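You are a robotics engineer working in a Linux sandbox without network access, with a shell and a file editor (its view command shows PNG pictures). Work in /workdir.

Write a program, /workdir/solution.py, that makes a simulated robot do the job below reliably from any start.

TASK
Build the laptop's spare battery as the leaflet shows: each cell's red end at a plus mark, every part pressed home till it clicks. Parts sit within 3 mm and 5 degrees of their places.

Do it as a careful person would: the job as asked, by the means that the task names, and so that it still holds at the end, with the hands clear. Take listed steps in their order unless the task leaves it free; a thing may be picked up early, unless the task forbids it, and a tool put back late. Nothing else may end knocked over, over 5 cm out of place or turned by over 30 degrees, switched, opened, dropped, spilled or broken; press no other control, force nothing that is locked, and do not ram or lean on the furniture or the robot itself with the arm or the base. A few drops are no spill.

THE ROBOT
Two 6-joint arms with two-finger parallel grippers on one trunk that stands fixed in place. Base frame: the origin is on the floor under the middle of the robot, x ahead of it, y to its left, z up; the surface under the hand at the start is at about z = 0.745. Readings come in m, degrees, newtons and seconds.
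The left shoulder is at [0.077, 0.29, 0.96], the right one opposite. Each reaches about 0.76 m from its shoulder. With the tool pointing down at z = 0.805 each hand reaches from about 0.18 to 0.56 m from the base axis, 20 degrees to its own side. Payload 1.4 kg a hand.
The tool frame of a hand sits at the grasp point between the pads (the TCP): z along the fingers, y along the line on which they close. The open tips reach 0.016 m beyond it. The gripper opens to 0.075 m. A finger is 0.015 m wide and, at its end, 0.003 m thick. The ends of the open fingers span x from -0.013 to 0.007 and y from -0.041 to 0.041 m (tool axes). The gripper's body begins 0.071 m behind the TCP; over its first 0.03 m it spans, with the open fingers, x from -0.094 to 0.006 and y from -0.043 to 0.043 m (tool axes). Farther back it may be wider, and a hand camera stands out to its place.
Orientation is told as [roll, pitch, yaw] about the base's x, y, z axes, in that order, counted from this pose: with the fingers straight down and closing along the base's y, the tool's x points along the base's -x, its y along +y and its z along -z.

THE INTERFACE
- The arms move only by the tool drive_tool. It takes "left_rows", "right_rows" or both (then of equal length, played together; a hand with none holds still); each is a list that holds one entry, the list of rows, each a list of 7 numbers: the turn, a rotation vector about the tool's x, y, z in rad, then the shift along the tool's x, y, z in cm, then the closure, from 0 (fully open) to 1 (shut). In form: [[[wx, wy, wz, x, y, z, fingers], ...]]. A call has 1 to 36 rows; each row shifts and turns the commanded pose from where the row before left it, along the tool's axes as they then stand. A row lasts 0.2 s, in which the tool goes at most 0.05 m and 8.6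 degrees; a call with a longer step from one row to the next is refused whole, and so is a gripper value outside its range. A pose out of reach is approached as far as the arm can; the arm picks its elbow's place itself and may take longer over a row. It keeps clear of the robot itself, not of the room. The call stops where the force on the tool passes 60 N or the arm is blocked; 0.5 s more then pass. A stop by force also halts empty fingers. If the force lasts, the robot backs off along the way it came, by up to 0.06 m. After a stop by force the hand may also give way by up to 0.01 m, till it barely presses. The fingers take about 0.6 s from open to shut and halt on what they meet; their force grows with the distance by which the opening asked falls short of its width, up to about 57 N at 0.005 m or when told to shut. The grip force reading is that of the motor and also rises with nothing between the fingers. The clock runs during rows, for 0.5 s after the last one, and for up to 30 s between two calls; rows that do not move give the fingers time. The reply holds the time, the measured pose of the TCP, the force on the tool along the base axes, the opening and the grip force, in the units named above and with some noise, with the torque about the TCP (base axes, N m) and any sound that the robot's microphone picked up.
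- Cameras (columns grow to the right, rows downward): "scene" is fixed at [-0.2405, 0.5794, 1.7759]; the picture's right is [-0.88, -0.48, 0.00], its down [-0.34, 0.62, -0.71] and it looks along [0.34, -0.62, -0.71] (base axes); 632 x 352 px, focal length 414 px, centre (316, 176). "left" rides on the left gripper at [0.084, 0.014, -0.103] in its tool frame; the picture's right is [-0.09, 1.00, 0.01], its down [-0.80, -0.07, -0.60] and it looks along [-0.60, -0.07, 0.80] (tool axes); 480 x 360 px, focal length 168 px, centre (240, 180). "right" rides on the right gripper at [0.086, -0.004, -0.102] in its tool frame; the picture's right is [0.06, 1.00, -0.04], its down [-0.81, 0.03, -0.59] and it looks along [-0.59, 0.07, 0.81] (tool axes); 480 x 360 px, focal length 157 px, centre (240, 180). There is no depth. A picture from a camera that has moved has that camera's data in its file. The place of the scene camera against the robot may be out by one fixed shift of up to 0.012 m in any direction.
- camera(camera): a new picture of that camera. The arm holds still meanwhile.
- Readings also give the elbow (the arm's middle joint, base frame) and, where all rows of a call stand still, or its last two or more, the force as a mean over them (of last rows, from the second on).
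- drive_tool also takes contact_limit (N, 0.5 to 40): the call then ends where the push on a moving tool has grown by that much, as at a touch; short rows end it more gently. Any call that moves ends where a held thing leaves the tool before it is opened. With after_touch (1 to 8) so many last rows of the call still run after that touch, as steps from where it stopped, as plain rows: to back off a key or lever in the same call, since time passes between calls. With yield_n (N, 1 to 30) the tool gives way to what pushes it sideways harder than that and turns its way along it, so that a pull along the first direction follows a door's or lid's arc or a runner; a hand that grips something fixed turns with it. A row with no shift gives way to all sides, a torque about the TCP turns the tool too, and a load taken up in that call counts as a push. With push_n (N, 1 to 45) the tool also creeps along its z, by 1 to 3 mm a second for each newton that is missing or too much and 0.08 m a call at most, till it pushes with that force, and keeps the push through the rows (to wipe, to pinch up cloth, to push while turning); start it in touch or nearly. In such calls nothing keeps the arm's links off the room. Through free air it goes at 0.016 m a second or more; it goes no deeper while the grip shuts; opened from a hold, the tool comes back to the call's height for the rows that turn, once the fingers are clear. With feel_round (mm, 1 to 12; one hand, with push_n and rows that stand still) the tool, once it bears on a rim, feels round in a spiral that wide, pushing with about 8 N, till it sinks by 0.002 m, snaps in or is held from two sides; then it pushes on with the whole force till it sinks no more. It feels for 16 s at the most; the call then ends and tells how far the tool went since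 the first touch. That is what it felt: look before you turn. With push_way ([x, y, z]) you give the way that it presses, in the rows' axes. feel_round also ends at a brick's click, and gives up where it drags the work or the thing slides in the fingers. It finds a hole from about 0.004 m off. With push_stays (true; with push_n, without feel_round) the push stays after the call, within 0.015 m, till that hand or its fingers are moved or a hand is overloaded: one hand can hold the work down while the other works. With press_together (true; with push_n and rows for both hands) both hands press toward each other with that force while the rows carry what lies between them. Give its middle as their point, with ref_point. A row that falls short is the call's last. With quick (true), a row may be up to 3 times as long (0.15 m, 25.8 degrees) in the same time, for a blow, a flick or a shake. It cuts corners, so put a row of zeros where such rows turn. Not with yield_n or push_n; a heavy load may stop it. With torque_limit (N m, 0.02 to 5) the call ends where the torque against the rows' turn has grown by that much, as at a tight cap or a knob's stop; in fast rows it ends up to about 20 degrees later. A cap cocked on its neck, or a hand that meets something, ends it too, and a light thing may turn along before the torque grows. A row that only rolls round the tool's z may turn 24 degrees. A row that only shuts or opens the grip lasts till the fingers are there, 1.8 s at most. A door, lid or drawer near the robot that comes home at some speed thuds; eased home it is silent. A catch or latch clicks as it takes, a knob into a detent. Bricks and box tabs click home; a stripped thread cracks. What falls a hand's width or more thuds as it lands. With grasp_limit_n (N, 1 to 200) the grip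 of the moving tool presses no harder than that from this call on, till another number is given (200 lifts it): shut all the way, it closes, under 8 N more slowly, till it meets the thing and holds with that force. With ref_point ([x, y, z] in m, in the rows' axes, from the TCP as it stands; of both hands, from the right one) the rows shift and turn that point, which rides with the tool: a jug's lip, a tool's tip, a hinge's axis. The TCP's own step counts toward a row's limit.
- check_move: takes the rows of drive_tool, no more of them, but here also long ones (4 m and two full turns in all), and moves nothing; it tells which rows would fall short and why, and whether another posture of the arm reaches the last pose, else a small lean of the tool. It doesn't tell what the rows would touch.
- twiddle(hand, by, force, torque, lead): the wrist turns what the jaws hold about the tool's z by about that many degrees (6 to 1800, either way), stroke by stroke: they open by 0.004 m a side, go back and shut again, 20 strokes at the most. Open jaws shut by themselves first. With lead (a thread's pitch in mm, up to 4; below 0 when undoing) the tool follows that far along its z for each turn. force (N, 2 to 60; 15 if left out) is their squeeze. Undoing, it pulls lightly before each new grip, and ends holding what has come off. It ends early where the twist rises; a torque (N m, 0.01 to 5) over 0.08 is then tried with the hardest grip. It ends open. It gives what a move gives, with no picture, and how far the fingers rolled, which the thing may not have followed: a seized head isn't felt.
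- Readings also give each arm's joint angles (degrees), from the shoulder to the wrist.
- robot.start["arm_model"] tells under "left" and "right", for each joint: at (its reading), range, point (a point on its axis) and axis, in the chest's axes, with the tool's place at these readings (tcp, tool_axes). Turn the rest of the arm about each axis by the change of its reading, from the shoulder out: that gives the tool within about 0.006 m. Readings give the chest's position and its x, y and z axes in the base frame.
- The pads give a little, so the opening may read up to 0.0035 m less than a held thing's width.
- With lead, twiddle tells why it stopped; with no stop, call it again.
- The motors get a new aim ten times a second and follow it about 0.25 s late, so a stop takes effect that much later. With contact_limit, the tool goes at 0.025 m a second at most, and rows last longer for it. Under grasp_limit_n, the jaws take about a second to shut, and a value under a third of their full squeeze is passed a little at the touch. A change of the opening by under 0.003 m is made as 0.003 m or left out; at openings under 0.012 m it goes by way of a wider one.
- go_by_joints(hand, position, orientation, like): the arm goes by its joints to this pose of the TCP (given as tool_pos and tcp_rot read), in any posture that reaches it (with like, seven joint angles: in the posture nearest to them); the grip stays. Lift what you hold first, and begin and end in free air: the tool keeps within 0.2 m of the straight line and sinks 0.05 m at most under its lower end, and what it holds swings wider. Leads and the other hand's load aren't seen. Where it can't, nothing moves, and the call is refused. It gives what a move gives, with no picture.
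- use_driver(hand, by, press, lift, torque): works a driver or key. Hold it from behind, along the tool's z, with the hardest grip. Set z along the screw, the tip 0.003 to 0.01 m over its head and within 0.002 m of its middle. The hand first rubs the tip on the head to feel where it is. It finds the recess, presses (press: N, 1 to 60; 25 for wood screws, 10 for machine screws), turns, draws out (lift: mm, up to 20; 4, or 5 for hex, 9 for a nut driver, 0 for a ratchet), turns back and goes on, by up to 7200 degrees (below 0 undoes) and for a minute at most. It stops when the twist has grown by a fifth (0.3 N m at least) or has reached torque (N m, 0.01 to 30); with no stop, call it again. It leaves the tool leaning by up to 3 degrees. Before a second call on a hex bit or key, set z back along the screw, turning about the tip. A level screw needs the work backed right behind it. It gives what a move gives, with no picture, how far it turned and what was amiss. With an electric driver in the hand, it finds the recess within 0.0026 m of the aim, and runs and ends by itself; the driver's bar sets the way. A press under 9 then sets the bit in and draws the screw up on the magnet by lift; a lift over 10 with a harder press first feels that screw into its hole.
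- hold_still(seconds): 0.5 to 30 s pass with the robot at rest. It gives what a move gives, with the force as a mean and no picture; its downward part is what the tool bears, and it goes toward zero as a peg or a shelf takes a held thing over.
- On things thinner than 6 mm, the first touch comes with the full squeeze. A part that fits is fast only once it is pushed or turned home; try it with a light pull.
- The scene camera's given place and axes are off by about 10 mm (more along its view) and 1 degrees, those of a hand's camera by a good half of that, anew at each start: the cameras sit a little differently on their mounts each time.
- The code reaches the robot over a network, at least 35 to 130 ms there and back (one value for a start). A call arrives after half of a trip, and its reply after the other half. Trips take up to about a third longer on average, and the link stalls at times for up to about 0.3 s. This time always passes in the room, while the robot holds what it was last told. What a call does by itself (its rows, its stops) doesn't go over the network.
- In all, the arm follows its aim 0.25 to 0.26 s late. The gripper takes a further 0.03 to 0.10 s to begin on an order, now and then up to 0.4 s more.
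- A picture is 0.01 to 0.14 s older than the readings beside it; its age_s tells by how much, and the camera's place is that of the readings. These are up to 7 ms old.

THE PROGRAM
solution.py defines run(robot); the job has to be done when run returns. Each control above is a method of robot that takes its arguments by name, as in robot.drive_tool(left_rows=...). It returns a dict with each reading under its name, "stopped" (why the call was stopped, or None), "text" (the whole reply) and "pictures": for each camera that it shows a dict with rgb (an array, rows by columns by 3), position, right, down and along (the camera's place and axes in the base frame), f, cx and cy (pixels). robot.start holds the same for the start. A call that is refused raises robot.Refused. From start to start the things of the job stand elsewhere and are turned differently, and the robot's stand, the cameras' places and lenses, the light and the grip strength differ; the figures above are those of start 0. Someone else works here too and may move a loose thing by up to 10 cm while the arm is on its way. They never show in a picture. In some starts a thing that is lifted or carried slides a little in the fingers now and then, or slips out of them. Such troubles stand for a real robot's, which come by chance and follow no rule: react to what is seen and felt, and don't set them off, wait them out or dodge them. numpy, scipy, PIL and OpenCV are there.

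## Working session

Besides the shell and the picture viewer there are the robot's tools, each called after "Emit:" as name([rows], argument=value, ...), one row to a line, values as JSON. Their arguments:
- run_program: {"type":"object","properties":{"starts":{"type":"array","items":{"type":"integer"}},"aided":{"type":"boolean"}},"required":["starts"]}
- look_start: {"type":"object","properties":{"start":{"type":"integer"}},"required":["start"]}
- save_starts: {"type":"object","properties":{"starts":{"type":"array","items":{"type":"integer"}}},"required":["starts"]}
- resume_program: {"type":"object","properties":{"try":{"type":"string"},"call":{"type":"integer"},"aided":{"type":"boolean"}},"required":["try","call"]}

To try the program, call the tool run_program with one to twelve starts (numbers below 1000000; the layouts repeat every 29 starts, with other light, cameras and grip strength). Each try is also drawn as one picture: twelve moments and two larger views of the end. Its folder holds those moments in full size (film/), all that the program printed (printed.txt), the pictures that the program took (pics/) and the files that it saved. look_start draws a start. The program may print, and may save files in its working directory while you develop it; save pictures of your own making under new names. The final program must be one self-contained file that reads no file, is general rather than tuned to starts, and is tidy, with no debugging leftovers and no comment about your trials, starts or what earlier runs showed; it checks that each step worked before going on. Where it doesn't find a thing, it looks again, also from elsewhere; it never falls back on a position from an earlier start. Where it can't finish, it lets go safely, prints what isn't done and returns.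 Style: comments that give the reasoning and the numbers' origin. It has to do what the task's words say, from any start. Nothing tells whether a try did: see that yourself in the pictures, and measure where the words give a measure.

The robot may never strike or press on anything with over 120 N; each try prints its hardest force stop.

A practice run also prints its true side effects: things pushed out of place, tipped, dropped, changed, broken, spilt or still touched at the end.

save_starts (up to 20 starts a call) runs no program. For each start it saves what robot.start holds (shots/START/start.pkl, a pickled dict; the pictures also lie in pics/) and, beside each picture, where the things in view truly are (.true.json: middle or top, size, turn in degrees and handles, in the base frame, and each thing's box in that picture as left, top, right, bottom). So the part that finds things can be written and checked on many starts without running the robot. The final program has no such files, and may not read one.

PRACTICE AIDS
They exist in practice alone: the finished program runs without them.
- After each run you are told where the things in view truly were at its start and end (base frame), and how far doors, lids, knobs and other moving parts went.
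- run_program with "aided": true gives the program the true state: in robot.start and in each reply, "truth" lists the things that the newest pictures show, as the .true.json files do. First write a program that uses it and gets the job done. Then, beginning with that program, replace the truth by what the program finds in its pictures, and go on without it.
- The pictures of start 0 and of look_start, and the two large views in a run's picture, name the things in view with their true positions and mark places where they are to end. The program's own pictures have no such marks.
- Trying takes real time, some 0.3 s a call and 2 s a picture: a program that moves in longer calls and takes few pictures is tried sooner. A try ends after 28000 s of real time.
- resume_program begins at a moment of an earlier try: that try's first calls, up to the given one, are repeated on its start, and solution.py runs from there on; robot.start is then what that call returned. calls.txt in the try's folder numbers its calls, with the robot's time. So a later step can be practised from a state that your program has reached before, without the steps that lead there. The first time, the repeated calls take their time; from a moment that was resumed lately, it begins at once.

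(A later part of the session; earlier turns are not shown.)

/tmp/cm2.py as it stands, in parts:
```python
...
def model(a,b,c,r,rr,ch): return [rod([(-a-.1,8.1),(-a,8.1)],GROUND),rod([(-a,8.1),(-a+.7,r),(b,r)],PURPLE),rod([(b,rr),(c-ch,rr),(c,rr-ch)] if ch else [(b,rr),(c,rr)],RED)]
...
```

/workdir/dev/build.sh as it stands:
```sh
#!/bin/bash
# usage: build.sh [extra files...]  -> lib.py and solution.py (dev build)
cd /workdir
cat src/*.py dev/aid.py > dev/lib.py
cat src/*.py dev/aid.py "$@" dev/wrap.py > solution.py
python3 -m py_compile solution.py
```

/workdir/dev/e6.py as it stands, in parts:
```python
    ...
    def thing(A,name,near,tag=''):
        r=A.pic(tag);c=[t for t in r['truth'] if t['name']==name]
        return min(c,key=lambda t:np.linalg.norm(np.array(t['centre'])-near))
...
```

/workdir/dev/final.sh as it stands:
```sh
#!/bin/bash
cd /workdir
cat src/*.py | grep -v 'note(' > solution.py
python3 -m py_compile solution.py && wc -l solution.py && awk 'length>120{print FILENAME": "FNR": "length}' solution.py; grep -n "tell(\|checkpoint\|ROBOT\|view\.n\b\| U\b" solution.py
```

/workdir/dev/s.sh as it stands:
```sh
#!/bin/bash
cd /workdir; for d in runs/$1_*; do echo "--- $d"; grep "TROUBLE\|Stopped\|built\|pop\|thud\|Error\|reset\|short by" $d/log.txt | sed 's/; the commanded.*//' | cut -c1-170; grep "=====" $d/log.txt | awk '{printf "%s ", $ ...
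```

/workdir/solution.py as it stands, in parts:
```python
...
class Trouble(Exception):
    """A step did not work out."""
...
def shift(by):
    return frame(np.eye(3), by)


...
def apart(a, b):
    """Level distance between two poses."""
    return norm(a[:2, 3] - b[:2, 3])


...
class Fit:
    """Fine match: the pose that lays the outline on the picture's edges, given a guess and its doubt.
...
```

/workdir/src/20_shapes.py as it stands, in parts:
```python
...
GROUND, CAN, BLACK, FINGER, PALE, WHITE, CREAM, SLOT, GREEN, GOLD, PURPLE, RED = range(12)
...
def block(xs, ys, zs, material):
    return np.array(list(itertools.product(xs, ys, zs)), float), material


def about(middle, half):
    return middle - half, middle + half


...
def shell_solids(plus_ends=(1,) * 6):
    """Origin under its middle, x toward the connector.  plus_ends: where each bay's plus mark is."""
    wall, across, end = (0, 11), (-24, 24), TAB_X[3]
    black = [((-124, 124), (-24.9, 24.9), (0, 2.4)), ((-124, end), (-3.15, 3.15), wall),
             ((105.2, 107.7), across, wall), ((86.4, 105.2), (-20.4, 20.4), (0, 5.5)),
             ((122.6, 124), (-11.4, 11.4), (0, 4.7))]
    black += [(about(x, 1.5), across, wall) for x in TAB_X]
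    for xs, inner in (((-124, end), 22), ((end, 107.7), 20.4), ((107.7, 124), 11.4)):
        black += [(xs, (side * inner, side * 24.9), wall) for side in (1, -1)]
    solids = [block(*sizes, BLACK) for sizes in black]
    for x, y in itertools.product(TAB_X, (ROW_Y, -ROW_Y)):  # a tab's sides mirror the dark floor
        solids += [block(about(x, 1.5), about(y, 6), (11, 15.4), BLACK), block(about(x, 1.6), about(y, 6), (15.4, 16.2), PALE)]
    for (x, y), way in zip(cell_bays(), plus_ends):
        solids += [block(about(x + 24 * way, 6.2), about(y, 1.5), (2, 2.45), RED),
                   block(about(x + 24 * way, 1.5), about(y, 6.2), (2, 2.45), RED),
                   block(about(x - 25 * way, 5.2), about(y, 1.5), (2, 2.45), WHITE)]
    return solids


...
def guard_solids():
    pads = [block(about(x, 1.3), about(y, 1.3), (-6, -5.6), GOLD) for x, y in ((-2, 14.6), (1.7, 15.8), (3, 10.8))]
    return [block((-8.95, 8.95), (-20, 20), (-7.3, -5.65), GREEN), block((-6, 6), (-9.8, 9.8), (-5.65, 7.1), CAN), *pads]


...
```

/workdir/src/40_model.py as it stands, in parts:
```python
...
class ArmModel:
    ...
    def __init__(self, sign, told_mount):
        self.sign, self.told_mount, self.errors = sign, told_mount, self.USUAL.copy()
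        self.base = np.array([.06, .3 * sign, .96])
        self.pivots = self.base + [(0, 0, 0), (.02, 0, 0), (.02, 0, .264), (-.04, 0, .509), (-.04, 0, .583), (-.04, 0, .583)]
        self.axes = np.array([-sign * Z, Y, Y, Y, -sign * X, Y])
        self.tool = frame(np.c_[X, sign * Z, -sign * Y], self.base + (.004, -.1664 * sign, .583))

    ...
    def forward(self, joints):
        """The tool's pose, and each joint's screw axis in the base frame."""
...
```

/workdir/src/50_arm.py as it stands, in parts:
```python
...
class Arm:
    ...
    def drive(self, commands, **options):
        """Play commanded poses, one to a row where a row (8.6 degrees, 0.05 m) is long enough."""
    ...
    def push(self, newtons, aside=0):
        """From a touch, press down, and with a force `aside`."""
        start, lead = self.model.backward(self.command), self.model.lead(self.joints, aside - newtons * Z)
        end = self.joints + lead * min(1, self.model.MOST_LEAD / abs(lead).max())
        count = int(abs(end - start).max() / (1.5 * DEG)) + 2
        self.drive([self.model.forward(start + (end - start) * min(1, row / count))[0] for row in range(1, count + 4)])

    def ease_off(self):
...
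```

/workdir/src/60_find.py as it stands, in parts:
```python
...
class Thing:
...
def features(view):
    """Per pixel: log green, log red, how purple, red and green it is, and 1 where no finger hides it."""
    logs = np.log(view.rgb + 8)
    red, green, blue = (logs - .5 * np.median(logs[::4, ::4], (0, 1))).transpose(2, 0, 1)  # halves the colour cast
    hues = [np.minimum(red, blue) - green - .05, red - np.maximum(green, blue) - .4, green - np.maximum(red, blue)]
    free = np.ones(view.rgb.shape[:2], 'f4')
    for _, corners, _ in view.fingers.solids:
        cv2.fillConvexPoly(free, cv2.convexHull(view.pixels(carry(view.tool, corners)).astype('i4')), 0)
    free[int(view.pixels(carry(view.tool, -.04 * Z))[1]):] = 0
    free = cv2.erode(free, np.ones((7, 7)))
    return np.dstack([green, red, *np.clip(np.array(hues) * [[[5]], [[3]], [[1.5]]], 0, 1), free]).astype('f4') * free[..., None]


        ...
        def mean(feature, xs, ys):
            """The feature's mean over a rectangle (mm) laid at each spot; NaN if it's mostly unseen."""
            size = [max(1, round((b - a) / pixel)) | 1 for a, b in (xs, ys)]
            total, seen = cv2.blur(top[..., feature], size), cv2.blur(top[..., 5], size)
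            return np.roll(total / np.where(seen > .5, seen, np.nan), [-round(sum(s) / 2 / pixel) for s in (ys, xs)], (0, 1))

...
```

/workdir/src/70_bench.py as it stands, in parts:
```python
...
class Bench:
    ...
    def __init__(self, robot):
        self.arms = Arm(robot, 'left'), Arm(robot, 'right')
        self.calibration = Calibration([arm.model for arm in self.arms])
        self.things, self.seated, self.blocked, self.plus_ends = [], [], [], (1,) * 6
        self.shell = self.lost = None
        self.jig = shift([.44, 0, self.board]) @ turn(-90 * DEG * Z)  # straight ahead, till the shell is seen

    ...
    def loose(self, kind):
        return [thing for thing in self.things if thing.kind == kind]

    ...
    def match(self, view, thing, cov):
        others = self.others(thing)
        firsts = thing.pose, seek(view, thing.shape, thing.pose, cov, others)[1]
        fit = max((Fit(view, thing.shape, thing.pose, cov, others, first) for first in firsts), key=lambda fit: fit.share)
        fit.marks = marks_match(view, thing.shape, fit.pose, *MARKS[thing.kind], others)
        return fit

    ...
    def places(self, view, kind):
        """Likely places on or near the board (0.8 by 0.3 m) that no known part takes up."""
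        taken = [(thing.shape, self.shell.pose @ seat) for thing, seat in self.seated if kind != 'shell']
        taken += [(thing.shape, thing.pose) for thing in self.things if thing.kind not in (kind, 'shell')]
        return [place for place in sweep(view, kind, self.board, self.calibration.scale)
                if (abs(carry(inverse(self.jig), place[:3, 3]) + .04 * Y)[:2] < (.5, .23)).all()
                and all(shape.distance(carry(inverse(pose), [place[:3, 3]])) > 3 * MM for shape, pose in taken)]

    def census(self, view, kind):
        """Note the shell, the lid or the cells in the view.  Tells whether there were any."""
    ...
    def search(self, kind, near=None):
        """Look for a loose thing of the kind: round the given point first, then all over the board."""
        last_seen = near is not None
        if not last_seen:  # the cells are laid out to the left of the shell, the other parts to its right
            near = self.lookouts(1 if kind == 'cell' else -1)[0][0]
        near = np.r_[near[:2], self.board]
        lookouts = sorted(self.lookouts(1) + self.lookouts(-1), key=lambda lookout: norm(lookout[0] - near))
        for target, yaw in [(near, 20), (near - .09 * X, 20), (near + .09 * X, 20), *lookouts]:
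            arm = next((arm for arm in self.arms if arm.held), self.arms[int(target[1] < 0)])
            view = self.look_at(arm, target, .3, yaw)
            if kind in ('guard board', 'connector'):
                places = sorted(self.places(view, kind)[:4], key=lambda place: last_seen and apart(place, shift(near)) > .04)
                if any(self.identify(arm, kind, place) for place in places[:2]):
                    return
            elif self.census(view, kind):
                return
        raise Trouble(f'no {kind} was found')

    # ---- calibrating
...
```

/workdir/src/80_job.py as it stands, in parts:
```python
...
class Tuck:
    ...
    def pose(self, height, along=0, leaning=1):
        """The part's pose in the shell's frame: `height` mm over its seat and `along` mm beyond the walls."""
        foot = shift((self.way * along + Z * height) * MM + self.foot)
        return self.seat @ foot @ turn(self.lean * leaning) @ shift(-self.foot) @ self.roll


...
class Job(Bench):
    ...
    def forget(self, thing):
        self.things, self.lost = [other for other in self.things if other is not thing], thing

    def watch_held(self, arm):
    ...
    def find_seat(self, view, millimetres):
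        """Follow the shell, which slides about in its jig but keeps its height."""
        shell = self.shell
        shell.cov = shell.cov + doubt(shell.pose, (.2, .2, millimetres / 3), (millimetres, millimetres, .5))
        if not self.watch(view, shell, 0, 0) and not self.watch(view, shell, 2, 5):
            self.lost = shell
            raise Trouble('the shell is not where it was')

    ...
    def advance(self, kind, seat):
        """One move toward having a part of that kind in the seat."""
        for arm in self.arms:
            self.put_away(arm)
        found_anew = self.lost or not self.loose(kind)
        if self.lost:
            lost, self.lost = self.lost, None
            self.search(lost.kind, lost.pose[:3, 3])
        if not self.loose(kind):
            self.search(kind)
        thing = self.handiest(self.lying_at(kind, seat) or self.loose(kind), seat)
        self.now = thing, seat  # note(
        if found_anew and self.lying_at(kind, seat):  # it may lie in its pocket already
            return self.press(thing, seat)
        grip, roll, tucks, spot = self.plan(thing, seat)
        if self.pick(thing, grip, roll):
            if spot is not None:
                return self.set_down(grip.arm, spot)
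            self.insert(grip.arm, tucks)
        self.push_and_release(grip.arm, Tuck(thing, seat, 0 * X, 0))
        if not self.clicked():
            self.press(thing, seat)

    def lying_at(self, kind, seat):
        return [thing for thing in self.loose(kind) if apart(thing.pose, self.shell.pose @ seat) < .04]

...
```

```bash
cd /workdir && python3 - <<'E'
from dev.ed import *
sub('src/70_bench.py',
"        self.shell = self.lost = None\n","        self.shell, self.lost = None, {}  # lost: for each kind that has gone missing, where it was last\n",
"""            elif self.census(view, kind):
                return
        raise Trouble(f'no {kind} was found')
""","""            elif self.census(view, kind) and (kind != 'cell' or len(self.loose(kind) + self.seated) >= 6):
                return
        if kind != 'cell' or not self.loose(kind):
            raise Trouble(f'no {kind} was found')
""",
"""                places = sorted(self.places(view, kind)[:4], key=lambda place: last_seen and apart(place, shift(near)) > .04)
""","""                places = self.places(view, kind)[:4]
                places.sort(key=lambda place: last_seen and apart(place, shift(near)) > .04)
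""",
"""        fit = max((Fit(view, thing.shape, thing.pose, cov, others, first) for first in firsts), key=lambda fit: fit.share)
""","""        fits = [Fit(view, thing.shape, thing.pose, cov, others, first) for first in firsts]
        fit = max(fits, key=lambda fit: fit.share)
""")
sub('src/80_job.py',
"""        self.things, self.lost = [other for other in self.things if other is not thing], thing
""","""        self.things = [other for other in self.things if other is not thing]
        self.lost[thing.kind] = thing.pose[:3, 3]
""",
"            self.lost = shell\n","            self.lost['shell'] = shell.pose[:3, 3]\n",
"""        found_anew = self.lost or not self.loose(kind)
        if self.lost:
            lost, self.lost = self.lost, None
            self.search(lost.kind, lost.pose[:3, 3])
        if not self.loose(kind):
            self.search(kind)
""","""        missing = [each for each in ('shell', kind) if each in self.lost or not self.loose(each)]
        for each in missing:
            self.search(each, self.lost.pop(each, None))
""",
"if found_anew and self.lying_at(kind, seat):  # it may lie in its pocket already","if missing and self.lying_at(kind, seat):  # just found there, it may be in its pocket already")
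sub('src/20_shapes.py',
"""        solids += [block(about(x, 1.5), about(y, 6), (11, 15.4), BLACK), block(about(x, 1.6), about(y, 6), (15.4, 16.2), PALE)]
""","""        solids += [block(about(x, 1.5), about(y, 6), (11, 15.4), BLACK),
                   block(about(x, 1.6), about(y, 6), (15.4, 16.2), PALE)]
""",
"""    return [block((-8.95, 8.95), (-20, 20), (-7.3, -5.65), GREEN), block((-6, 6), (-9.8, 9.8), (-5.65, 7.1), CAN), *pads]
""","""    can = block((-6, 6), (-9.8, 9.8), (-5.65, 7.1), CAN)
    return [block((-8.95, 8.95), (-20, 20), (-7.3, -5.65), GREEN), can, *pads]
""")
sub('src/40_model.py',
"""        self.pivots = self.base + [(0, 0, 0), (.02, 0, 0), (.02, 0, .264), (-.04, 0, .509), (-.04, 0, .583), (-.04, 0, .583)]
""","""        self.pivots = self.base + [(0, 0, 0), (.02, 0, 0), (.02, 0, .264),
                                   (-.04, 0, .509), (-.04, 0, .583), (-.04, 0, .583)]
""")
sub('src/50_arm.py',
"""        self.drive([self.model.forward(start + (end - start) * min(1, row / count))[0] for row in range(1, count + 4)])
""","""        shares = np.minimum(1, np.arange(1, count + 4) / count)  # the last rows give the force time to build up
        self.drive([self.model.forward(start + (end - start) * share)[0] for share in shares])
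""" )
E
dev/final.sh; awk 'length>120' solution.py
```

```text
1657 solution.py
solution.py: 848: 129
solution.py: 878: 121
solution.py: 908: 125
    return np.dstack([green, red, *np.clip(np.array(hues) * [[[5]], [[3]], [[1.5]]], 0, 1), free]).astype('f4') * free[..., None]
        around = [mean(feature, *box) for far in (about(away, 4), about(-away, 4)) for box in ((near, far), (far, near))]
            return np.roll(total / np.where(seen > .5, seen, np.nan), [-round(sum(s) / 2 / pixel) for s in (ys, xs)], (0, 1))
```

```bash
cd /workdir && python3 - <<'E'
from dev.ed import *
sub('src/60_find.py',
"""    return np.dstack([green, red, *np.clip(np.array(hues) * [[[5]], [[3]], [[1.5]]], 0, 1), free]).astype('f4') * free[..., None]
""","""    return np.dstack([green, red, *np.clip(hues, 0, 1), free]).astype('f4') * free[..., None]
""",
"""    hues = [np.minimum(red, blue) - green - .05, red - np.maximum(green, blue) - .4, green - np.maximum(red, blue)]
""","""    hues = [5 * (np.minimum(red, blue) - green - .05), 3 * (red - np.maximum(green, blue) - .4),
            1.5 * (green - np.maximum(red, blue))]
""",
"""        around = [mean(feature, *box) for far in (about(away, 4), about(-away, 4)) for box in ((near, far), (far, near))]
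""","""        around = [mean(feature, *box) for far in (about(away, 4), about(-away, 4))
                  for box in ((near, far), (far, near))]
""",
"""            return np.roll(total / np.where(seen > .5, seen, np.nan), [-round(sum(s) / 2 / pixel) for s in (ys, xs)], (0, 1))
""","""            middle = [-round(sum(span) / 2 / pixel) for span in (ys, xs)]
            return np.roll(total / np.where(seen > .5, seen, np.nan), middle, (0, 1))
""")
E
dev/final.sh; dev/build.sh
```

```text
1660 solution.py
```

Emit:
run_program(starts=[0,15,30,31,32,33,34,35,36,37,38,44], aided=true)

```text
start 0: the program ran to its end; ended at 885 s after 658 calls; force stops 0; side effects: none; picture: runs/041_start0/film.png
truly, at the start (base frame, m): battery cell middle [0.326, 0.294, 0.765], turned 86.0 degrees; battery cell middle [0.411, 0.298, 0.765], turned 105.0 degrees; battery cell middle [0.522, 0.273, 0.765], turned -19.0 degrees; battery cell middle [0.319, 0.205, 0.765], turned 86.0 degrees; battery cell middle [0.403, 0.188, 0.765], turned -115.0 degrees; battery cell middle [0.489, 0.172, 0.765], turned 0.0 degrees; guard board middle [0.375, -0.304, 0.764], turned 49.0 degrees; battery connector middle [0.265, -0.253, 0.763], turned 106.0 degrees; battery lid middle [0.447, -0.357, 0.765], turned -84.0 degrees; battery shell middle [0.414, -0.024, 0.769], turned -94.0 degrees; teal battery work board middle [0.375, -0.024, 0.753], turned -94.0 degrees; battery leaflet middle [0.715, -0.085, 0.878], turned -85.0 degrees
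truly, at the end (base frame, m): battery cell middle [0.424, -0.072, 0.77], turned -94.0 degrees; battery cell middle [0.404, 0.001, 0.773], turned -94.0 degrees; battery cell middle [0.429, -0.001, 0.771], turned -94.0 degrees; battery cell middle [0.398, -0.07, 0.772], turned -95.0 degrees; guard board middle [0.408, -0.117, 0.772], turned -95.0 degrees; battery connector middle [0.406, -0.137, 0.771], turned -94.0 degrees; battery lid middle [0.415, -0.02, 0.775], turned -94.0 degrees

start 15: the program ran to its end; ended at 1971 s after 990 calls; force stops 0; side effects: none; picture: runs/041_start15/film.png
truly, at the start (base frame, m): battery cell middle [0.442, 0.407, 0.763], turned 178.0 degrees; battery cell middle [0.515, 0.359, 0.763], turned -95.0 degrees; battery cell middle [0.632, 0.292, 0.763], turned 63.0 degrees; battery cell middle [0.385, 0.319, 0.763], turned 21.0 degrees; battery cell middle [0.507, 0.271, 0.763], turned -95.0 degrees; battery cell middle [0.6, 0.213, 0.763], turned -28.0 degrees; guard board middle [0.34, -0.241, 0.762], turned -22.0 degrees; battery connector middle [0.497, -0.196, 0.762], turned 84.0 degrees; battery lid middle [0.493, -0.303, 0.764], turned 165.0 degrees; water bottle middle [0.128, 0.758, 0.956], turned 19.0 degrees; teal battery work board middle [0.5, 0.049, 0.751], turned -95.0 degrees; battery shell middle [0.54, 0.047, 0.765], turned -95.0 degrees
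truly, at the end (base frame, m): battery cell middle [0.538, 0.01, 0.77], turned -98.0 degrees; battery cell middle [0.547, 0.078, 0.77], turned -98.0 degrees; battery cell middle [0.513, 0.013, 0.77], turned -98.0 degrees; battery cell middle [0.532, 0.151, 0.77], turned -97.0 degrees; battery cell middle [0.557, 0.147, 0.77], turned -98.0 degrees; battery cell middle [0.522, 0.082, 0.77], turned -98.0 degrees; guard board middle [0.519, -0.034, 0.772], turned -98.0 degrees; battery connector middle [0.516, -0.056, 0.774], turned 157.0 degrees; battery lid middle [0.493, -0.303, 0.764], turned 165.0 degrees

start 30: the program ran to its end; ended at 973 s after 729 calls; force stops 0; side effects: none; picture: runs/041_start30/film.png
truly, at the start (base frame, m): battery cell middle [0.375, 0.365, 0.758], turned 42.0 degrees; battery cell middle [0.419, 0.338, 0.758], turned 85.0 degrees; battery cell middle [0.535, 0.363, 0.758], turned 91.0 degrees; battery cell middle [0.381, 0.187, 0.758], turned -43.0 degrees; battery cell middle [0.452, 0.171, 0.758], turned -53.0 degrees; battery cell middle [0.498, 0.258, 0.758], turned -5.0 degrees; guard board middle [0.306, -0.281, 0.757], turned 109.0 degrees; battery connector middle [0.414, -0.219, 0.756], turned -144.0 degrees; battery lid middle [0.499, -0.262, 0.758], turned 78.0 degrees; teal battery work board middle [0.446, 0.007, 0.746], turned -94.0 degrees; battery shell middle [0.485, 0.005, 0.758], turned -94.0 degrees
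truly, at the end (base frame, m): battery cell middle [0.478, 0.09, 0.761], turned -94.0 degrees; battery cell middle [0.497, 0.024, 0.761], turned -94.0 degrees; battery cell middle [0.502, 0.088, 0.761], turned -94.0 degrees; battery cell middle [0.469, -0.039, 0.761], turned -94.0 degrees; battery cell middle [0.474, 0.025, 0.761], turned -94.0 degrees; battery cell middle [0.492, -0.041, 0.761], turned -93.0 degrees; guard board middle [0.478, -0.082, 0.762], turned -95.0 degrees; battery lid middle [0.484, 0.007, 0.764], turned -94.0 degrees

start 31: the program ran to its end; ended at 1130 s after 830 calls; force stops 2, the hardest at 60 N; side effects: none; picture: runs/041_start31/film.png
truly, at the start (base frame, m): battery cell middle [0.288, 0.258, 0.775], turned -83.0 degrees; battery cell middle [0.387, 0.266, 0.775], turned -81.0 degrees; battery cell middle [0.476, 0.164, 0.775], turned -80.0 degrees; battery cell middle [0.346, 0.109, 0.775], turned 97.0 degrees; battery cell middle [0.376, 0.151, 0.775], turned -85.0 degrees; battery cell middle [0.52, 0.175, 0.775], turned 98.0 degrees; guard board middle [0.259, -0.404, 0.763], turned -164.0 degrees; battery connector middle [0.348, -0.292, 0.773], turned -34.0 degrees; battery lid middle [0.483, -0.359, 0.775], turned 175.0 degrees; teal battery work board middle [0.41, -0.061, 0.762], turned -85.0 degrees; battery shell middle [0.446, -0.057, 0.778], turned -85.0 degrees; water bottle middle [-0.11, 0.572, 0.966], turned 38.0 degrees
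truly, at the end (base frame, m): battery cell middle [0.428, 0.03, 0.782], turned -86.0 degrees; battery cell middle [0.453, 0.031, 0.782], turned -87.0 degrees; battery cell middle [0.431, -0.039, 0.782], turned -86.0 degrees; battery cell middle [0.435, -0.108, 0.782], turned -87.0 degrees; guard board middle [0.45, -0.153, 0.783], turned -87.0 degrees; battery connector middle [0.451, -0.172, 0.782], turned -87.0 degrees; battery lid middle [0.445, -0.058, 0.785], turned -87.0 degrees; water bottle middle [-0.11, 0.572, 0.966], turned 38.0 degrees

start 32: the program ran to its end; ended at 1308 s after 905 calls; force stops 0; side effects: none; picture: runs/041_start32/film.png
truly, at the start (base frame, m): battery cell middle [0.374, 0.355, 0.764], turned 70.0 degrees; battery cell middle [0.477, 0.35, 0.764], turned -93.0 degrees; battery cell middle [0.572, 0.353, 0.764], turned -75.0 degrees; battery cell middle [0.361, 0.225, 0.764], turned 81.0 degrees; battery cell middle [0.473, 0.265, 0.764], turned -93.0 degrees; battery cell middle [0.575, 0.194, 0.764], turned -71.0 degrees; guard board middle [0.335, -0.288, 0.763], turned -21.0 degrees; battery connector middle [0.358, -0.229, 0.762], turned -67.0 degrees; battery lid middle [0.529, -0.218, 0.764], turned -103.0 degrees; teal battery work board middle [0.477, 0.05, 0.752], turned -93.0 degrees; battery shell middle [0.515, 0.046, 0.766], turned -93.0 degrees
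truly, at the end (base frame, m): battery cell middle [0.508, 0.133, 0.767], turned -93.0 degrees; battery cell middle [0.532, 0.132, 0.767], turned -93.0 degrees; battery cell middle [0.504, 0.065, 0.769], turned -92.0 degrees; battery cell middle [0.529, 0.064, 0.769], turned -93.0 degrees; battery cell middle [0.525, -0.003, 0.77], turned -94.0 degrees; battery cell middle [0.501, -0.002, 0.77], turned -93.0 degrees; guard board middle [0.511, -0.047, 0.772], turned -93.0 degrees; battery connector middle [0.51, -0.066, 0.773], turned -93.0 degrees; battery lid middle [0.526, -0.22, 0.764], turned -104.0 degrees

start 33: the program ran to its end; ended at 1120 s after 797 calls; force stops 0; side effects: none; picture: runs/041_start33/film.png
truly, at the start (base frame, m): battery cell middle [0.293, 0.33, 0.766], turned 91.0 degrees; battery cell middle [0.349, 0.331, 0.766], turned -89.0 degrees; battery cell middle [0.4, 0.401, 0.766], turned -128.0 degrees; battery cell middle [0.295, 0.242, 0.766], turned 91.0 degrees; battery cell middle [0.351, 0.243, 0.766], turned -89.0 degrees; battery cell middle [0.503, 0.239, 0.766], turned -153.0 degrees; guard board middle [0.257, -0.218, 0.764], turned 61.0 degrees; battery connector middle [0.32, -0.226, 0.764], turned -20.0 degrees; battery lid middle [0.412, -0.291, 0.766], turned -99.0 degrees; teal battery work board middle [0.37, 0.024, 0.754], turned -89.0 degrees; battery shell middle [0.407, 0.025, 0.766], turned -89.0 degrees
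truly, at the end (base frame, m): battery cell middle [0.42, -0.02, 0.769], turned -89.0 degrees; battery cell middle [0.419, 0.045, 0.769], turned -89.0 degrees; battery cell middle [0.395, 0.045, 0.769], turned -89.0 degrees; battery cell middle [0.394, 0.11, 0.769], turned -88.0 degrees; battery cell middle [0.418, 0.11, 0.769], turned -89.0 degrees; battery cell middle [0.397, -0.02, 0.769], turned -89.0 degrees; battery connector middle [0.41, -0.081, 0.769], turned -89.0 degrees; battery lid middle [0.408, 0.027, 0.772], turned -89.0 degrees

start 34: the program ran to its end; ended at 1159 s after 849 calls; force stops 0; side effects: none; picture: runs/041_start34/film.png
truly, at the start (base frame, m): battery cell middle [0.251, 0.305, 0.765], turned -155.0 degrees; battery cell middle [0.348, 0.308, 0.765], turned -160.0 degrees; battery cell middle [0.479, 0.267, 0.765], turned -177.0 degrees; battery cell middle [0.278, 0.145, 0.766], turned 87.0 degrees; battery cell middle [0.366, 0.194, 0.765], turned 73.0 degrees; battery cell middle [0.491, 0.208, 0.765], turned 7.0 degrees; guard board middle [0.253, -0.441, 0.764], turned 130.0 degrees; battery connector middle [0.23, -0.33, 0.764], turned 0.0 degrees; battery lid middle [0.421, -0.411, 0.766], turned 96.0 degrees; battery shell middle [0.375, -0.079, 0.765], turned -93.0 degrees; teal battery work board middle [0.337, -0.077, 0.754], turned -93.0 degrees; battery leaflet middle [0.694, -0.056, 0.879], turned -97.0 degrees
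truly, at the end (base frame, m): battery cell middle [0.361, -0.121, 0.768], turned -92.0 degrees; battery connector middle [0.37, -0.183, 0.768], turned -93.0 degrees; battery lid middle [0.375, -0.075, 0.771], turned -93.0 degrees

start 35: the program ran to its end; ended at 1299 s after 868 calls; force stops 0; side effects: none; picture: runs/041_start35/film.png
truly, at the start (base frame, m): battery cell middle [0.25, 0.338, 0.771], turned 51.0 degrees; battery cell middle [0.328, 0.275, 0.771], turned 89.0 degrees; battery cell middle [0.415, 0.346, 0.771], turned 171.0 degrees; battery cell middle [0.267, 0.187, 0.771], turned -91.0 degrees; battery cell middle [0.327, 0.201, 0.771], turned 88.0 degrees; battery cell middle [0.424, 0.151, 0.771], turned -92.0 degrees; guard board middle [0.249, -0.358, 0.769], turned 147.0 degrees; battery lid middle [0.385, -0.273, 0.771], turned -41.0 degrees; battery shell middle [0.377, -0.037, 0.77], turned -91.0 degrees; teal battery work board middle [0.338, -0.037, 0.759], turned -91.0 degrees; battery leaflet middle [0.678, -0.056, 0.884], turned -95.0 degrees
truly, at the end (base frame, m): battery cell middle [0.366, -0.015, 0.773], turned -92.0 degrees; battery cell middle [0.387, -0.081, 0.774], turned -91.0 degrees; battery cell middle [0.364, -0.08, 0.773], turned -91.0 degrees; battery cell middle [0.389, -0.015, 0.773], turned -92.0 degrees; battery cell middle [0.368, 0.05, 0.773], turned -93.0 degrees; battery cell middle [0.391, 0.05, 0.774], turned -92.0 degrees; guard board middle [0.374, -0.123, 0.775], turned -92.0 degrees; battery connector middle [0.373, -0.141, 0.773], turned -92.0 degrees; battery lid middle [0.377, -0.033, 0.777], turned -92.0 degrees

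start 36: the program ran to its end; ended at 1215 s after 827 calls; force stops 0; side effects: none; picture: runs/041_start36/film.png
truly, at the start (base frame, m): battery cell middle [0.263, 0.19, 0.768], turned -92.0 degrees; battery cell middle [0.323, 0.188, 0.768], turned 88.0 degrees; battery cell middle [0.429, 0.243, 0.768], turned 43.0 degrees; battery cell middle [0.28, 0.067, 0.768], turned -104.0 degrees; battery cell middle [0.32, 0.103, 0.768], turned 88.0 degrees; battery cell middle [0.465, 0.11, 0.768], turned 45.0 degrees; battery connector middle [0.228, -0.38, 0.767], turned 125.0 degrees; battery lid middle [0.384, -0.425, 0.769], turned -9.0 degrees; battery shell middle [0.369, -0.113, 0.768], turned -92.0 degrees; teal battery work board middle [0.329, -0.112, 0.756], turned -92.0 degrees; battery leaflet middle [0.668, -0.218, 0.881], turned -83.0 degrees; hinge pack middle [0.525, -0.38, 0.63], turned -47.0 degrees
truly, at the end (base frame, m): battery cell middle [0.38, -0.161, 0.771], turned -92.0 degrees; battery cell middle [0.36, -0.028, 0.771], turned -91.0 degrees; battery cell middle [0.384, -0.028, 0.771], turned -92.0 degrees; battery cell middle [0.382, -0.095, 0.771], turned -91.0 degrees; battery cell middle [0.358, -0.094, 0.771], turned -92.0 degrees; guard board middle [0.367, -0.205, 0.773], turned -92.0 degrees; battery connector middle [0.367, -0.223, 0.771], turned -92.0 degrees; battery lid middle [0.37, -0.113, 0.775], turned -92.0 degrees; battery shell middle [0.37, -0.113, 0.768], turned -92.0 degrees; teal battery work board middle [0.33, -0.112, 0.756], turned -92.0 degrees; water bottle middle [-0.114, 0.564, 0.96], turned 31.0 degrees; hinge pack middle [0.525, -0.38, 0.63], turned -47.0 degrees

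start 37: the program ran to its end; ended at 997 s after 743 calls; force stops 0; side effects: none; picture: runs/041_start37/film.png
truly, at the start (base frame, m): battery cell middle [0.305, 0.292, 0.763], turned 123.0 degrees; battery cell middle [0.42, 0.317, 0.763], turned -91.0 degrees; battery cell middle [0.532, 0.254, 0.763], turned 6.0 degrees; battery cell middle [0.305, 0.172, 0.763], turned 91.0 degrees; battery cell middle [0.386, 0.237, 0.766], turned -17.0 degrees; battery cell middle [0.526, 0.201, 0.763], turned 100.0 degrees; guard board middle [0.319, -0.292, 0.761], turned -141.0 degrees; battery connector middle [0.394, -0.208, 0.761], turned 84.0 degrees; battery lid middle [0.543, -0.316, 0.763], turned -96.0 degrees; teal battery work board middle [0.428, 0.016, 0.751], turned -91.0 degrees; battery shell middle [0.465, 0.015, 0.762], turned -91.0 degrees; battery leaflet middle [0.772, 0.106, 0.876], turned -79.0 degrees
truly, at the end (base frame, m): battery cell middle [0.452, -0.039, 0.768], turned -91.0 degrees; battery connector middle [0.462, -0.102, 0.77], turned -93.0 degrees; battery lid middle [0.465, 0.008, 0.772], turned -92.0 degrees

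start 38: the program ran to its end; ended at 1057 s after 769 calls; force stops 0; side effects: none; picture: runs/041_start38/film.png
truly, at the start (base frame, m): battery cell middle [0.327, 0.248, 0.764], turned 86.0 degrees; battery cell middle [0.384, 0.244, 0.764], turned -94.0 degrees; battery cell middle [0.488, 0.244, 0.764], turned 141.0 degrees; battery cell middle [0.345, 0.17, 0.764], turned -87.0 degrees; battery cell middle [0.378, 0.157, 0.764], turned -94.0 degrees; battery cell middle [0.497, 0.088, 0.764], turned -8.0 degrees; guard board middle [0.446, -0.289, 0.762], turned -22.0 degrees; battery connector middle [0.211, -0.358, 0.762], turned 166.0 degrees; battery lid middle [0.459, -0.409, 0.764], turned -24.0 degrees; battery shell middle [0.416, -0.068, 0.767], turned -94.0 degrees; teal battery work board middle [0.379, -0.064, 0.751], turned -94.0 degrees; battery leaflet middle [0.722, -0.11, 0.877], turned -96.0 degrees
truly, at the end (base frame, m): battery cell middle [0.43, -0.048, 0.77], turned -94.0 degrees; battery cell middle [0.434, 0.021, 0.77], turned -93.0 degrees; battery cell middle [0.405, -0.047, 0.77], turned -93.0 degrees; battery cell middle [0.426, -0.117, 0.77], turned -94.0 degrees; battery cell middle [0.409, 0.022, 0.77], turned -93.0 degrees; battery cell middle [0.401, -0.116, 0.77], turned -94.0 degrees; battery connector middle [0.409, -0.181, 0.771], turned -94.0 degrees; battery lid middle [0.416, -0.067, 0.774], turned -94.0 degrees

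start 44: the program ran to its end; ended at 1029 s after 742 calls; force stops 0; side effects: the hand isn't clear of bp lid; picture: runs/041_start44/film.png
truly, at the start (base frame, m): battery cell middle [0.443, 0.407, 0.763], turned 178.0 degrees; battery cell middle [0.515, 0.359, 0.763], turned -96.0 degrees; battery cell middle [0.632, 0.292, 0.763], turned 63.0 degrees; battery cell middle [0.394, 0.296, 0.764], turned 22.0 degrees; battery cell middle [0.507, 0.271, 0.763], turned -96.0 degrees; battery cell middle [0.6, 0.213, 0.763], turned -28.0 degrees; guard board middle [0.34, -0.241, 0.762], turned -22.0 degrees; battery lid middle [0.493, -0.303, 0.764], turned 165.0 degrees; teal battery work board middle [0.5, 0.049, 0.751], turned -96.0 degrees; battery shell middle [0.54, 0.047, 0.765], turned -96.0 degrees
truly, at the end (base frame, m): battery lid middle [0.536, 0.065, 0.773], turned -94.0 degrees; battery shell middle [0.536, 0.065, 0.767], turned -94.0 degrees; teal battery work board middle [0.5, 0.049, 0.751], turned -96.0 degrees; battery leaflet middle [0.862, 0.087, 0.877], turned -100.0 degrees
```

```bash
cd /workdir; dev/s.sh 041
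```

```text
--- runs/041_start0
  reset False [ 2.8 -0.4 -0.7]
TROUBLE 353 stopped in row 6 (left hand): the held thing left the tool
The battery is built: every part has clicked home.
72 140 204 271 339 419 485 531 609 
--- runs/041_start15
TROUBLE 508 the guard board is not where it was
TROUBLE 661 the connector is not where it was
TROUBLE 763 the connector is not where it was
TROUBLE 857 no hand can take the connector where it lies
TROUBLE 989 no connector was found
Stopped: no connector was found.  Not fitted: connector, lid
77 147 207 272 340 424 504 604 
--- runs/041_start30
The battery is built: every part has clicked home.
82 149 212 299 363 429 492 537 672 
--- runs/041_start31
  reset False [ 0.7 -1.3  0.6]
TROUBLE 154 stopped in row 5 (left hand): the force on the tool passed its limit at 60 N (the readings are from after the stop)
  reset False [4.4 1.4 0.7]
TROUBLE 233 stopped in row 6 (right hand): the force on the tool passed its limit at 60 N (the readings are from after the stop)
The battery is built: every part has clicked home.
71 156 235 358 426 487 585 704 783 
--- runs/041_start32
TROUBLE 365 the cell is not where it was
TROUBLE 537 the guard board is not where it was
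TROUBLE 748 the connector lies askew
TROUBLE 751 the connector is not where it was
TROUBLE 761 the connector lies askew
  reset False [1.7 1.1 1.2]
TROUBLE 903 stopped in row 8 (right hand): the arm was blocked (hand on something outside)
Stopped: stopped in row 8 (right hand): the arm was blocked (hand on something outside)
76 140 205 297 362 430 533 626 
--- runs/041_start33
  reset False [0.4 0.2 0.1]
TROUBLE 578 stopped in row 6 (right hand): the held thing left the tool
The battery is built: every part has clicked home.
85 165 229 298 362 451 540 641 739 
--- runs/041_start34
  reset False [-0.5  0.8  0.2]
TROUBLE 245 stopped in row 6 (right hand): the held thing left the tool
The battery is built: every part has clicked home.
78 151 223 321 418 507 610 665 801 
--- runs/041_start35
TROUBLE 215 the cell is not where it was
TROUBLE 273 the cell lies askew
TROUBLE 668 there is no place to look from
The battery is built: every part has clicked home.
77 143 212 324 386 447 532 609 793 
--- runs/041_start36
TROUBLE 654 there is no place to look from
The battery is built: every part has clicked home.
85 154 225 307 369 438 502 590 777 
--- runs/041_start37
The battery is built: every part has clicked home.
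92 162 240 307 372 441 550 597 679 
--- runs/041_start38
  reset False [ 0.3  0.2 -0.2]
TROUBLE 422 stopped in row 19 (right hand): the held thing left the tool
The battery is built: every part has clicked home.
92 157 222 311 379 487 547 597 693 
--- runs/041_start44
TROUBLE 471 the guard board is not where it was
TROUBLE 531 no hand can take the connector where it lies
  reset False [4.5 1.1 1.1]
TROUBLE 625 stopped in row 8 (right hand): the arm was blocked (hand on something outside)
The battery is built: every part has clicked home.
76 142 215 276 335 396 464 531 660 
```

```bash
cd /workdir && sed -n '/===== lid/,$p' runs/041_start44/log.txt | cut -c1-200 | grep -v " watch\| held\|  z "; python3 -m dev.c 041_start44 730 742 | cut -c1-160
```

```text
===== lid call 660 t 0
PLAN lid 0.91 14.72 right [ 0. -1.  0.] -9.85 0 True
 grip 55.5 55.74 [ 0.  -0.2  0.2 -0.5 -0.4  1.2]
PLAN lid 2.83 3.17 left [ 0. -1.  0.] 10.0 0 False
 grip 55.5 55.74 [-0.1  0.3  0.   1.3  0.4  0.9]
  over [1. 1. 0.] [ 4.  -0.9 -0.2 -2.8 -4.  13.8] TRUE [-1.8 -4.1 16.7] yaw -1 tilt 4 sh 767 0
  dip 5.98 [-3.  -2.7  6.7] [ 0.5 -0.3  0.1] TRUE [-1.8 -3.1  8.7] yaw -1 tilt 5 sh 767 0
  drawn [-0.3 -1.   2.6] [-1.4  1.6  3.3] TRUE [-0.   0.   3.7] yaw 0 tilt 3 sh 768 2
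  low [ 0.9 -0.3  1.7] [-2.6  2.7  5.9] TRUE [0.  0.  2.7] yaw 0 tilt 3 sh 768 2
  level [-1.3  1.  -0.2  0.4 -0.3 -1.2] [ 0.5 -0.7  5.5] TRUE [0.9 1.1 1.7] yaw 0 tilt 1 sh 767 1
  push 12 [ 1.  -0.5 12.4] TRUE [0.9 1.1 1.7] yaw 0 tilt 2 sh 767 2
   [728] ['heard: snap']
  push 22 [ 1.6  1.2 21.5] TRUE [ 0.  -0.   0.7] yaw 0 tilt 3 sh 767 3
The battery is built: every part has clicked home.
cpu 97 call 742 t 1028
730 l  4 [-0.  0. -0.] 1015.8 [537.3  67.  774.4] [4.9, 7.5, 90.5] 0.0605 [-0.2, 0.2, 0.7] ([0.536, 0.065, 0.773], -94.0, 0)
731 l  3 [  2.7   0.3 -21.8] 1017.1 [537.2  68.7 788.4] [5.5, 7.1, 90.5] 0.0605 [-6.8, 2.1, 1.1] ([0.536, 0.065, 0.773], -94.0, 0)
732 l  2 [ 1.   0.1 -8. ] 1018.1 [537.5  68.4 798. ] [5.5, 7.1, 90.4] 0.0605 [-0.4, -0.4, 0.0] ([0.536, 0.065, 0.773], -94.0, 0)
733 l  3 [ -1.5   9.6 -12.2] 1019.6 [529.5  71.  808.5] [7.4, 6.0, 90.6] 0.0605 [3.9, -1.2, -0.3] ([0.536, 0.065, 0.773], -94.0, 0)
734 l  2 [-3.6 10.4  0.5] 1020.5 [520.3  74.2 811.4] [9.8, 5.1, 90.8] 0.0605 [-2.7, 1.7, 0.5] ([0.536, 0.065, 0.773], -94.0, 0)
735 l  2 [-2.6  7.7  0.1] 1021.5 [512.8  77.6 812.4] [11.7, 4.5, 90.7] 0.0605 [5.4, -2.8, -0.2] ([0.525, 0.085, 0.77], -94.0, 9)
736 l  1 [-2.3  6.7 -0. ] 1023.0 [504.1  79.6 814.1] [13.1, 4.0, 90.8] 0.0605 [3.8, -1.9, -1.1] ([0.525, 0.085, 0.77], -94.0, 9)
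737 l  1 [-1.8  5.2 -0.1] 1023.8 [497.1  82.6 809.9] [14.8, 3.4, 90.9] 0.0605 [-1.6, 0.7, 0.0] ([0.525, 0.085, 0.77], -94.0, 9)
738 l  2 [-0.8  2.3  0. ] 1024.8 [497.1  82.5 810.1] [14.8, 3.4, 90.9] 0.0605 [0.3, 1.1, -0.5] ([0.525, 0.085, 0.77], -94.0, 9)
739 l  2 [ 0.  -0.  -0.1] 1025.8 [497.1  82.5 810.1] [14.8, 3.4, 90.9] 0.0605 [-0.1, -0.1, -0.3] ([0.525, 0.085, 0.77], -94.0, 9)
740 l  2 [ 0.  -0.  -0.1] 1026.8 [497.3  82.5 812.1] [14.7, 3.4, 90.9] 0.0605 [0.0, -0.8, -0.4] ([0.525, 0.085, 0.77], -94.0, 9)
741 l  2 [ 0.  -0.  -0.2] 1027.8 [498.   82.2 813. ] [14.5, 3.5, 90.9] 0.0605 [-1.8, 0.6, -0.4] ([0.525, 0.085, 0.77], -94.0, 9)
742 l  1 [ 0.  -0.  -0.3] 1028.6 [498.   82.2 813.1] [14.5, 3.5, 90.9] 0.0605 [-0.8, 0.6, 0.1] ([0.525, 0.085, 0.77], -94.0, 9)
```

```bash
cd /workdir && sed -n '/===== conn/,$p' runs/041_start32/log.txt | cut -c1-150 | grep -v " held\|  z \|push [1234]2\|watch.*shell 0.[789]\| dip\|  low"
```

```text
===== connector call 626 t 0
PLAN connector 5.68 21.63 right [ 0. -1.  0.] 33.72 0 True
 watch 630 connector 0.89 0.61 [ 0.3  0.   0.   0.2 -0.5 -0.5]
 watch 633 connector 0.89 0.75 [ 0.   0.   0.   0.4  0.2 -0.5]
 grip 20.7 21.48 [ 0.2  0.3 -0.5  0.8 -0.7  0. ]
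 identify 661 connector [6.3 6.2 6.2 5.5] [0. 1. 0.] [ 510.2 -168.7  762.8]
 identify 663 connector [13.6 12.4 12.4 11.7] [ 0.  0. -1.] [ 513.7 -170.6  760. ]
 identify 665 connector [19.7 16.4 16.  16. ] [ 0.  0. -1.] [ 514.8 -170.3  759.7]
 identify 667 connector [21.3 21.1 21.  19.9] [0. 1. 0.] [ 513.3 -169.2  758.6]
 identify 669 connector [15.   9.3  9.3  9. ] [0. 0. 1.] [ 390.5 -110.2  760.9]
 identify 671 connector [32.4 18.4 18.3 18. ] [0. 0. 1.] [ 390.9 -110.7  760.2]
PLAN connector 1.1 5.38 right [ 0. -1.  0.] -10.7 0 False
 watch 674 connector 0.98 0.58 [-0.1  0.1 -0.4 -0.4  0.5 -0.6]
 watch 677 connector 1.0 0.77 [-0.2  0.  -0.2  0.   0.  -0.5]
 grip 20.7 21.48 [-0.2  0.1  0.2  0.9  0.9  2. ]
  over [-1. -1.  0.] [10.   2.2  0.2  3.2  1.  14.3] TRUE [ 5.6  1.2 17.6] yaw 0 tilt 10 sh 766 1
  drawn [-1.4 -0.4  6.7] [ 1.6 -0.4  0.6] TRUE [2.6 1.  9.6] yaw 0 tilt 11 sh 766 1
  level [-0.4  3.1  0.1 -7.3 -3.1  6.3] [-1.6 -2.   4.2] TRUE [-2.3 -0.2 10.6] yaw 0 tilt 3 sh 766 1
  push 52 [-2.4 -6.  50.3] TRUE [-5.3 -0.4 10.6] yaw 0 tilt 2 sh 765 1
PRESS 3.32 right 0.81 10
 watch 728 connector 0.67 0.25 [ 0.2  1.4  0.2 -1.8  1.6  2.6]
  lies connector [ 0.2  3.9  0.2 -1.7  1.6  8.7] TRUE [26.7  0.3 -4.4] yaw 180 tilt 180 sh 766 1
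  touch -0.0 [ 0.1  0.1 -0.1 -0.6  0.6  1. ] TRUE [26.7  0.3 -4.4] yaw 180 tilt 180 sh 766 1
  push 52 [-0.9 -0.3 51.1] TRUE [26.7  0.3 -3.4] yaw 180 tilt 180 sh 765 1
 watch 748 connector 0.69 0.15 [-0.6  2.5  0.5 -6.  -0.5  2. ]
 watch 748 connector 0.73 0.29 [-0.1  0.3  0.1  1.7 -0.1  2.4]
  lies connector [ 0.1  4.2  0.3  0.2  1.5 11. ] TRUE [26.7  0.3 -4.4] yaw 180 tilt 180 sh 766 1
TROUBLE 748 the connector lies askew
PLAN connector 4.57 5.12 right [ 0. -1.  0.] -14.79 0 False
 watch 751 connector 0.65 -0.27 [-0.5  0.  -0.2 -9.1  1.7  2.1]
 watch 751 connector 0.54 -0.17 [-0.8 -1.5 -0.1 -5.2  2.7  7.3]
TROUBLE 751 the connector is not where it was
 identify 755 connector [8.5 8.  8.  7.6] [-1.  0.  0.] [505.3 -93.9 756.3]
 identify 757 connector [18.  18.  16.4 16.1] [0. 0. 1.] [502.3 -93.7 759.8]
 identify 759 connector [28.8 25.  24.2 24. ] [ 0.  0. -1.] [503.3 -93.2 760. ]
PRESS 4.68 right 0.76 10
 watch 761 connector 1.0 0.0 [ 0.3 -0.1  0.  -0.6 -0.2 -0.5]
  lies connector [  0.8 179.8   0.4  26.7  -0.1  -6.1] TRUE [26.7  0.3 -4.4] yaw 180 tilt 180 sh 766 1
TROUBLE 761 the connector lies askew
PLAN connector 8.67 42.71 left [0. 1. 0.] -32.8 -10 True
 watch 765 connector 0.91 0.77 [ 0.4  0.3  0.   0.2 -2.3  1.8]
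 watch 768 connector 0.87 0.65 [-0.1  0.2  0.2 -1.1  0.1  1.4]
 grip 20.6 21.48 [ 0.3 -0.1  0.1 -6.1  1.1 -8.3]
 identify 810 connector [14.8 11.2  9.6  8. ] [1. 0. 0.] [412.7 122.7 755.8]
 identify 813 connector [30.9 21.2 20.9 17.4] [1. 0. 0.] [410.7 121.7 757.1]
PLAN connector 5.31 21.75 right [0. 1. 0.] -31.97 0 True
 watch 815 connector 0.73 0.76 [ 0.1  0.2 -0.1  1.  -0.7 -1.3]
 watch 818 connector 0.63 0.78 [ 0.1  0.1  0.1 -0.1 -0.3  0.2]
 grip 20.7 21.48 [ 0.  -0.2  0.1 -0.5 -0.6  0. ]
 identify 841 connector [16.1 11.7 11.4  9.3] [0. 0. 1.] [ 389.4 -185.6  759. ]
 identify 844 connector [31.4 22.8 20.7 17.7] [0. 0. 1.] [ 388.2 -184.8  759.8]
PLAN connector 1.53 7.95 right [0. 1. 0.] 12.94 0 False
 watch 848 connector 0.94 0.62 [ 0.  -0.1  0.4  0.1 -4.4  0.1]
 watch 851 connector 0.91 0.62 [ 0.  -0.2  0.  -0.5  0.6 -0.2]
 grip 20.7 21.48 [-0.1  0.  -0.4 -0.7  0.2 -0.6]
  over [-1.  1.  0.] [-9.9  2.7 -0.4  2.8 -1.1 10.2] TRUE [ 1.8 -2.  12.6] yaw 0 tilt 10 sh 766 1
  drawn [-0.6  2.2  7.2] [-3.5 -2.3  3.1] TRUE [-0.5  2.9  9.6] yaw 0 tilt 11 sh 766 1
  level [-0.3  2.5  0.2 -0.6  0.7  4.6] [-0.5 -2.7  4.4] TRUE [-0.4  0.9  8.6] yaw 0 tilt 1 sh 766 1
   [898] ['stopped in row 8 (right hand): the arm was blocked (hand on something outside); the commanded pose is now the measured one']
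  reset False [1.7 1.1 1.2]
TROUBLE 903 stopped in row 8 (right hand): the arm was blocked (hand on something outside); the commanded pose is now the measured one
Stopped: stopped in row 8 (right hand): the arm was blocked (hand on something outside); the commanded pose is now the measured one.  Not fitted: conn
cpu 160 call 905 t 1307
```

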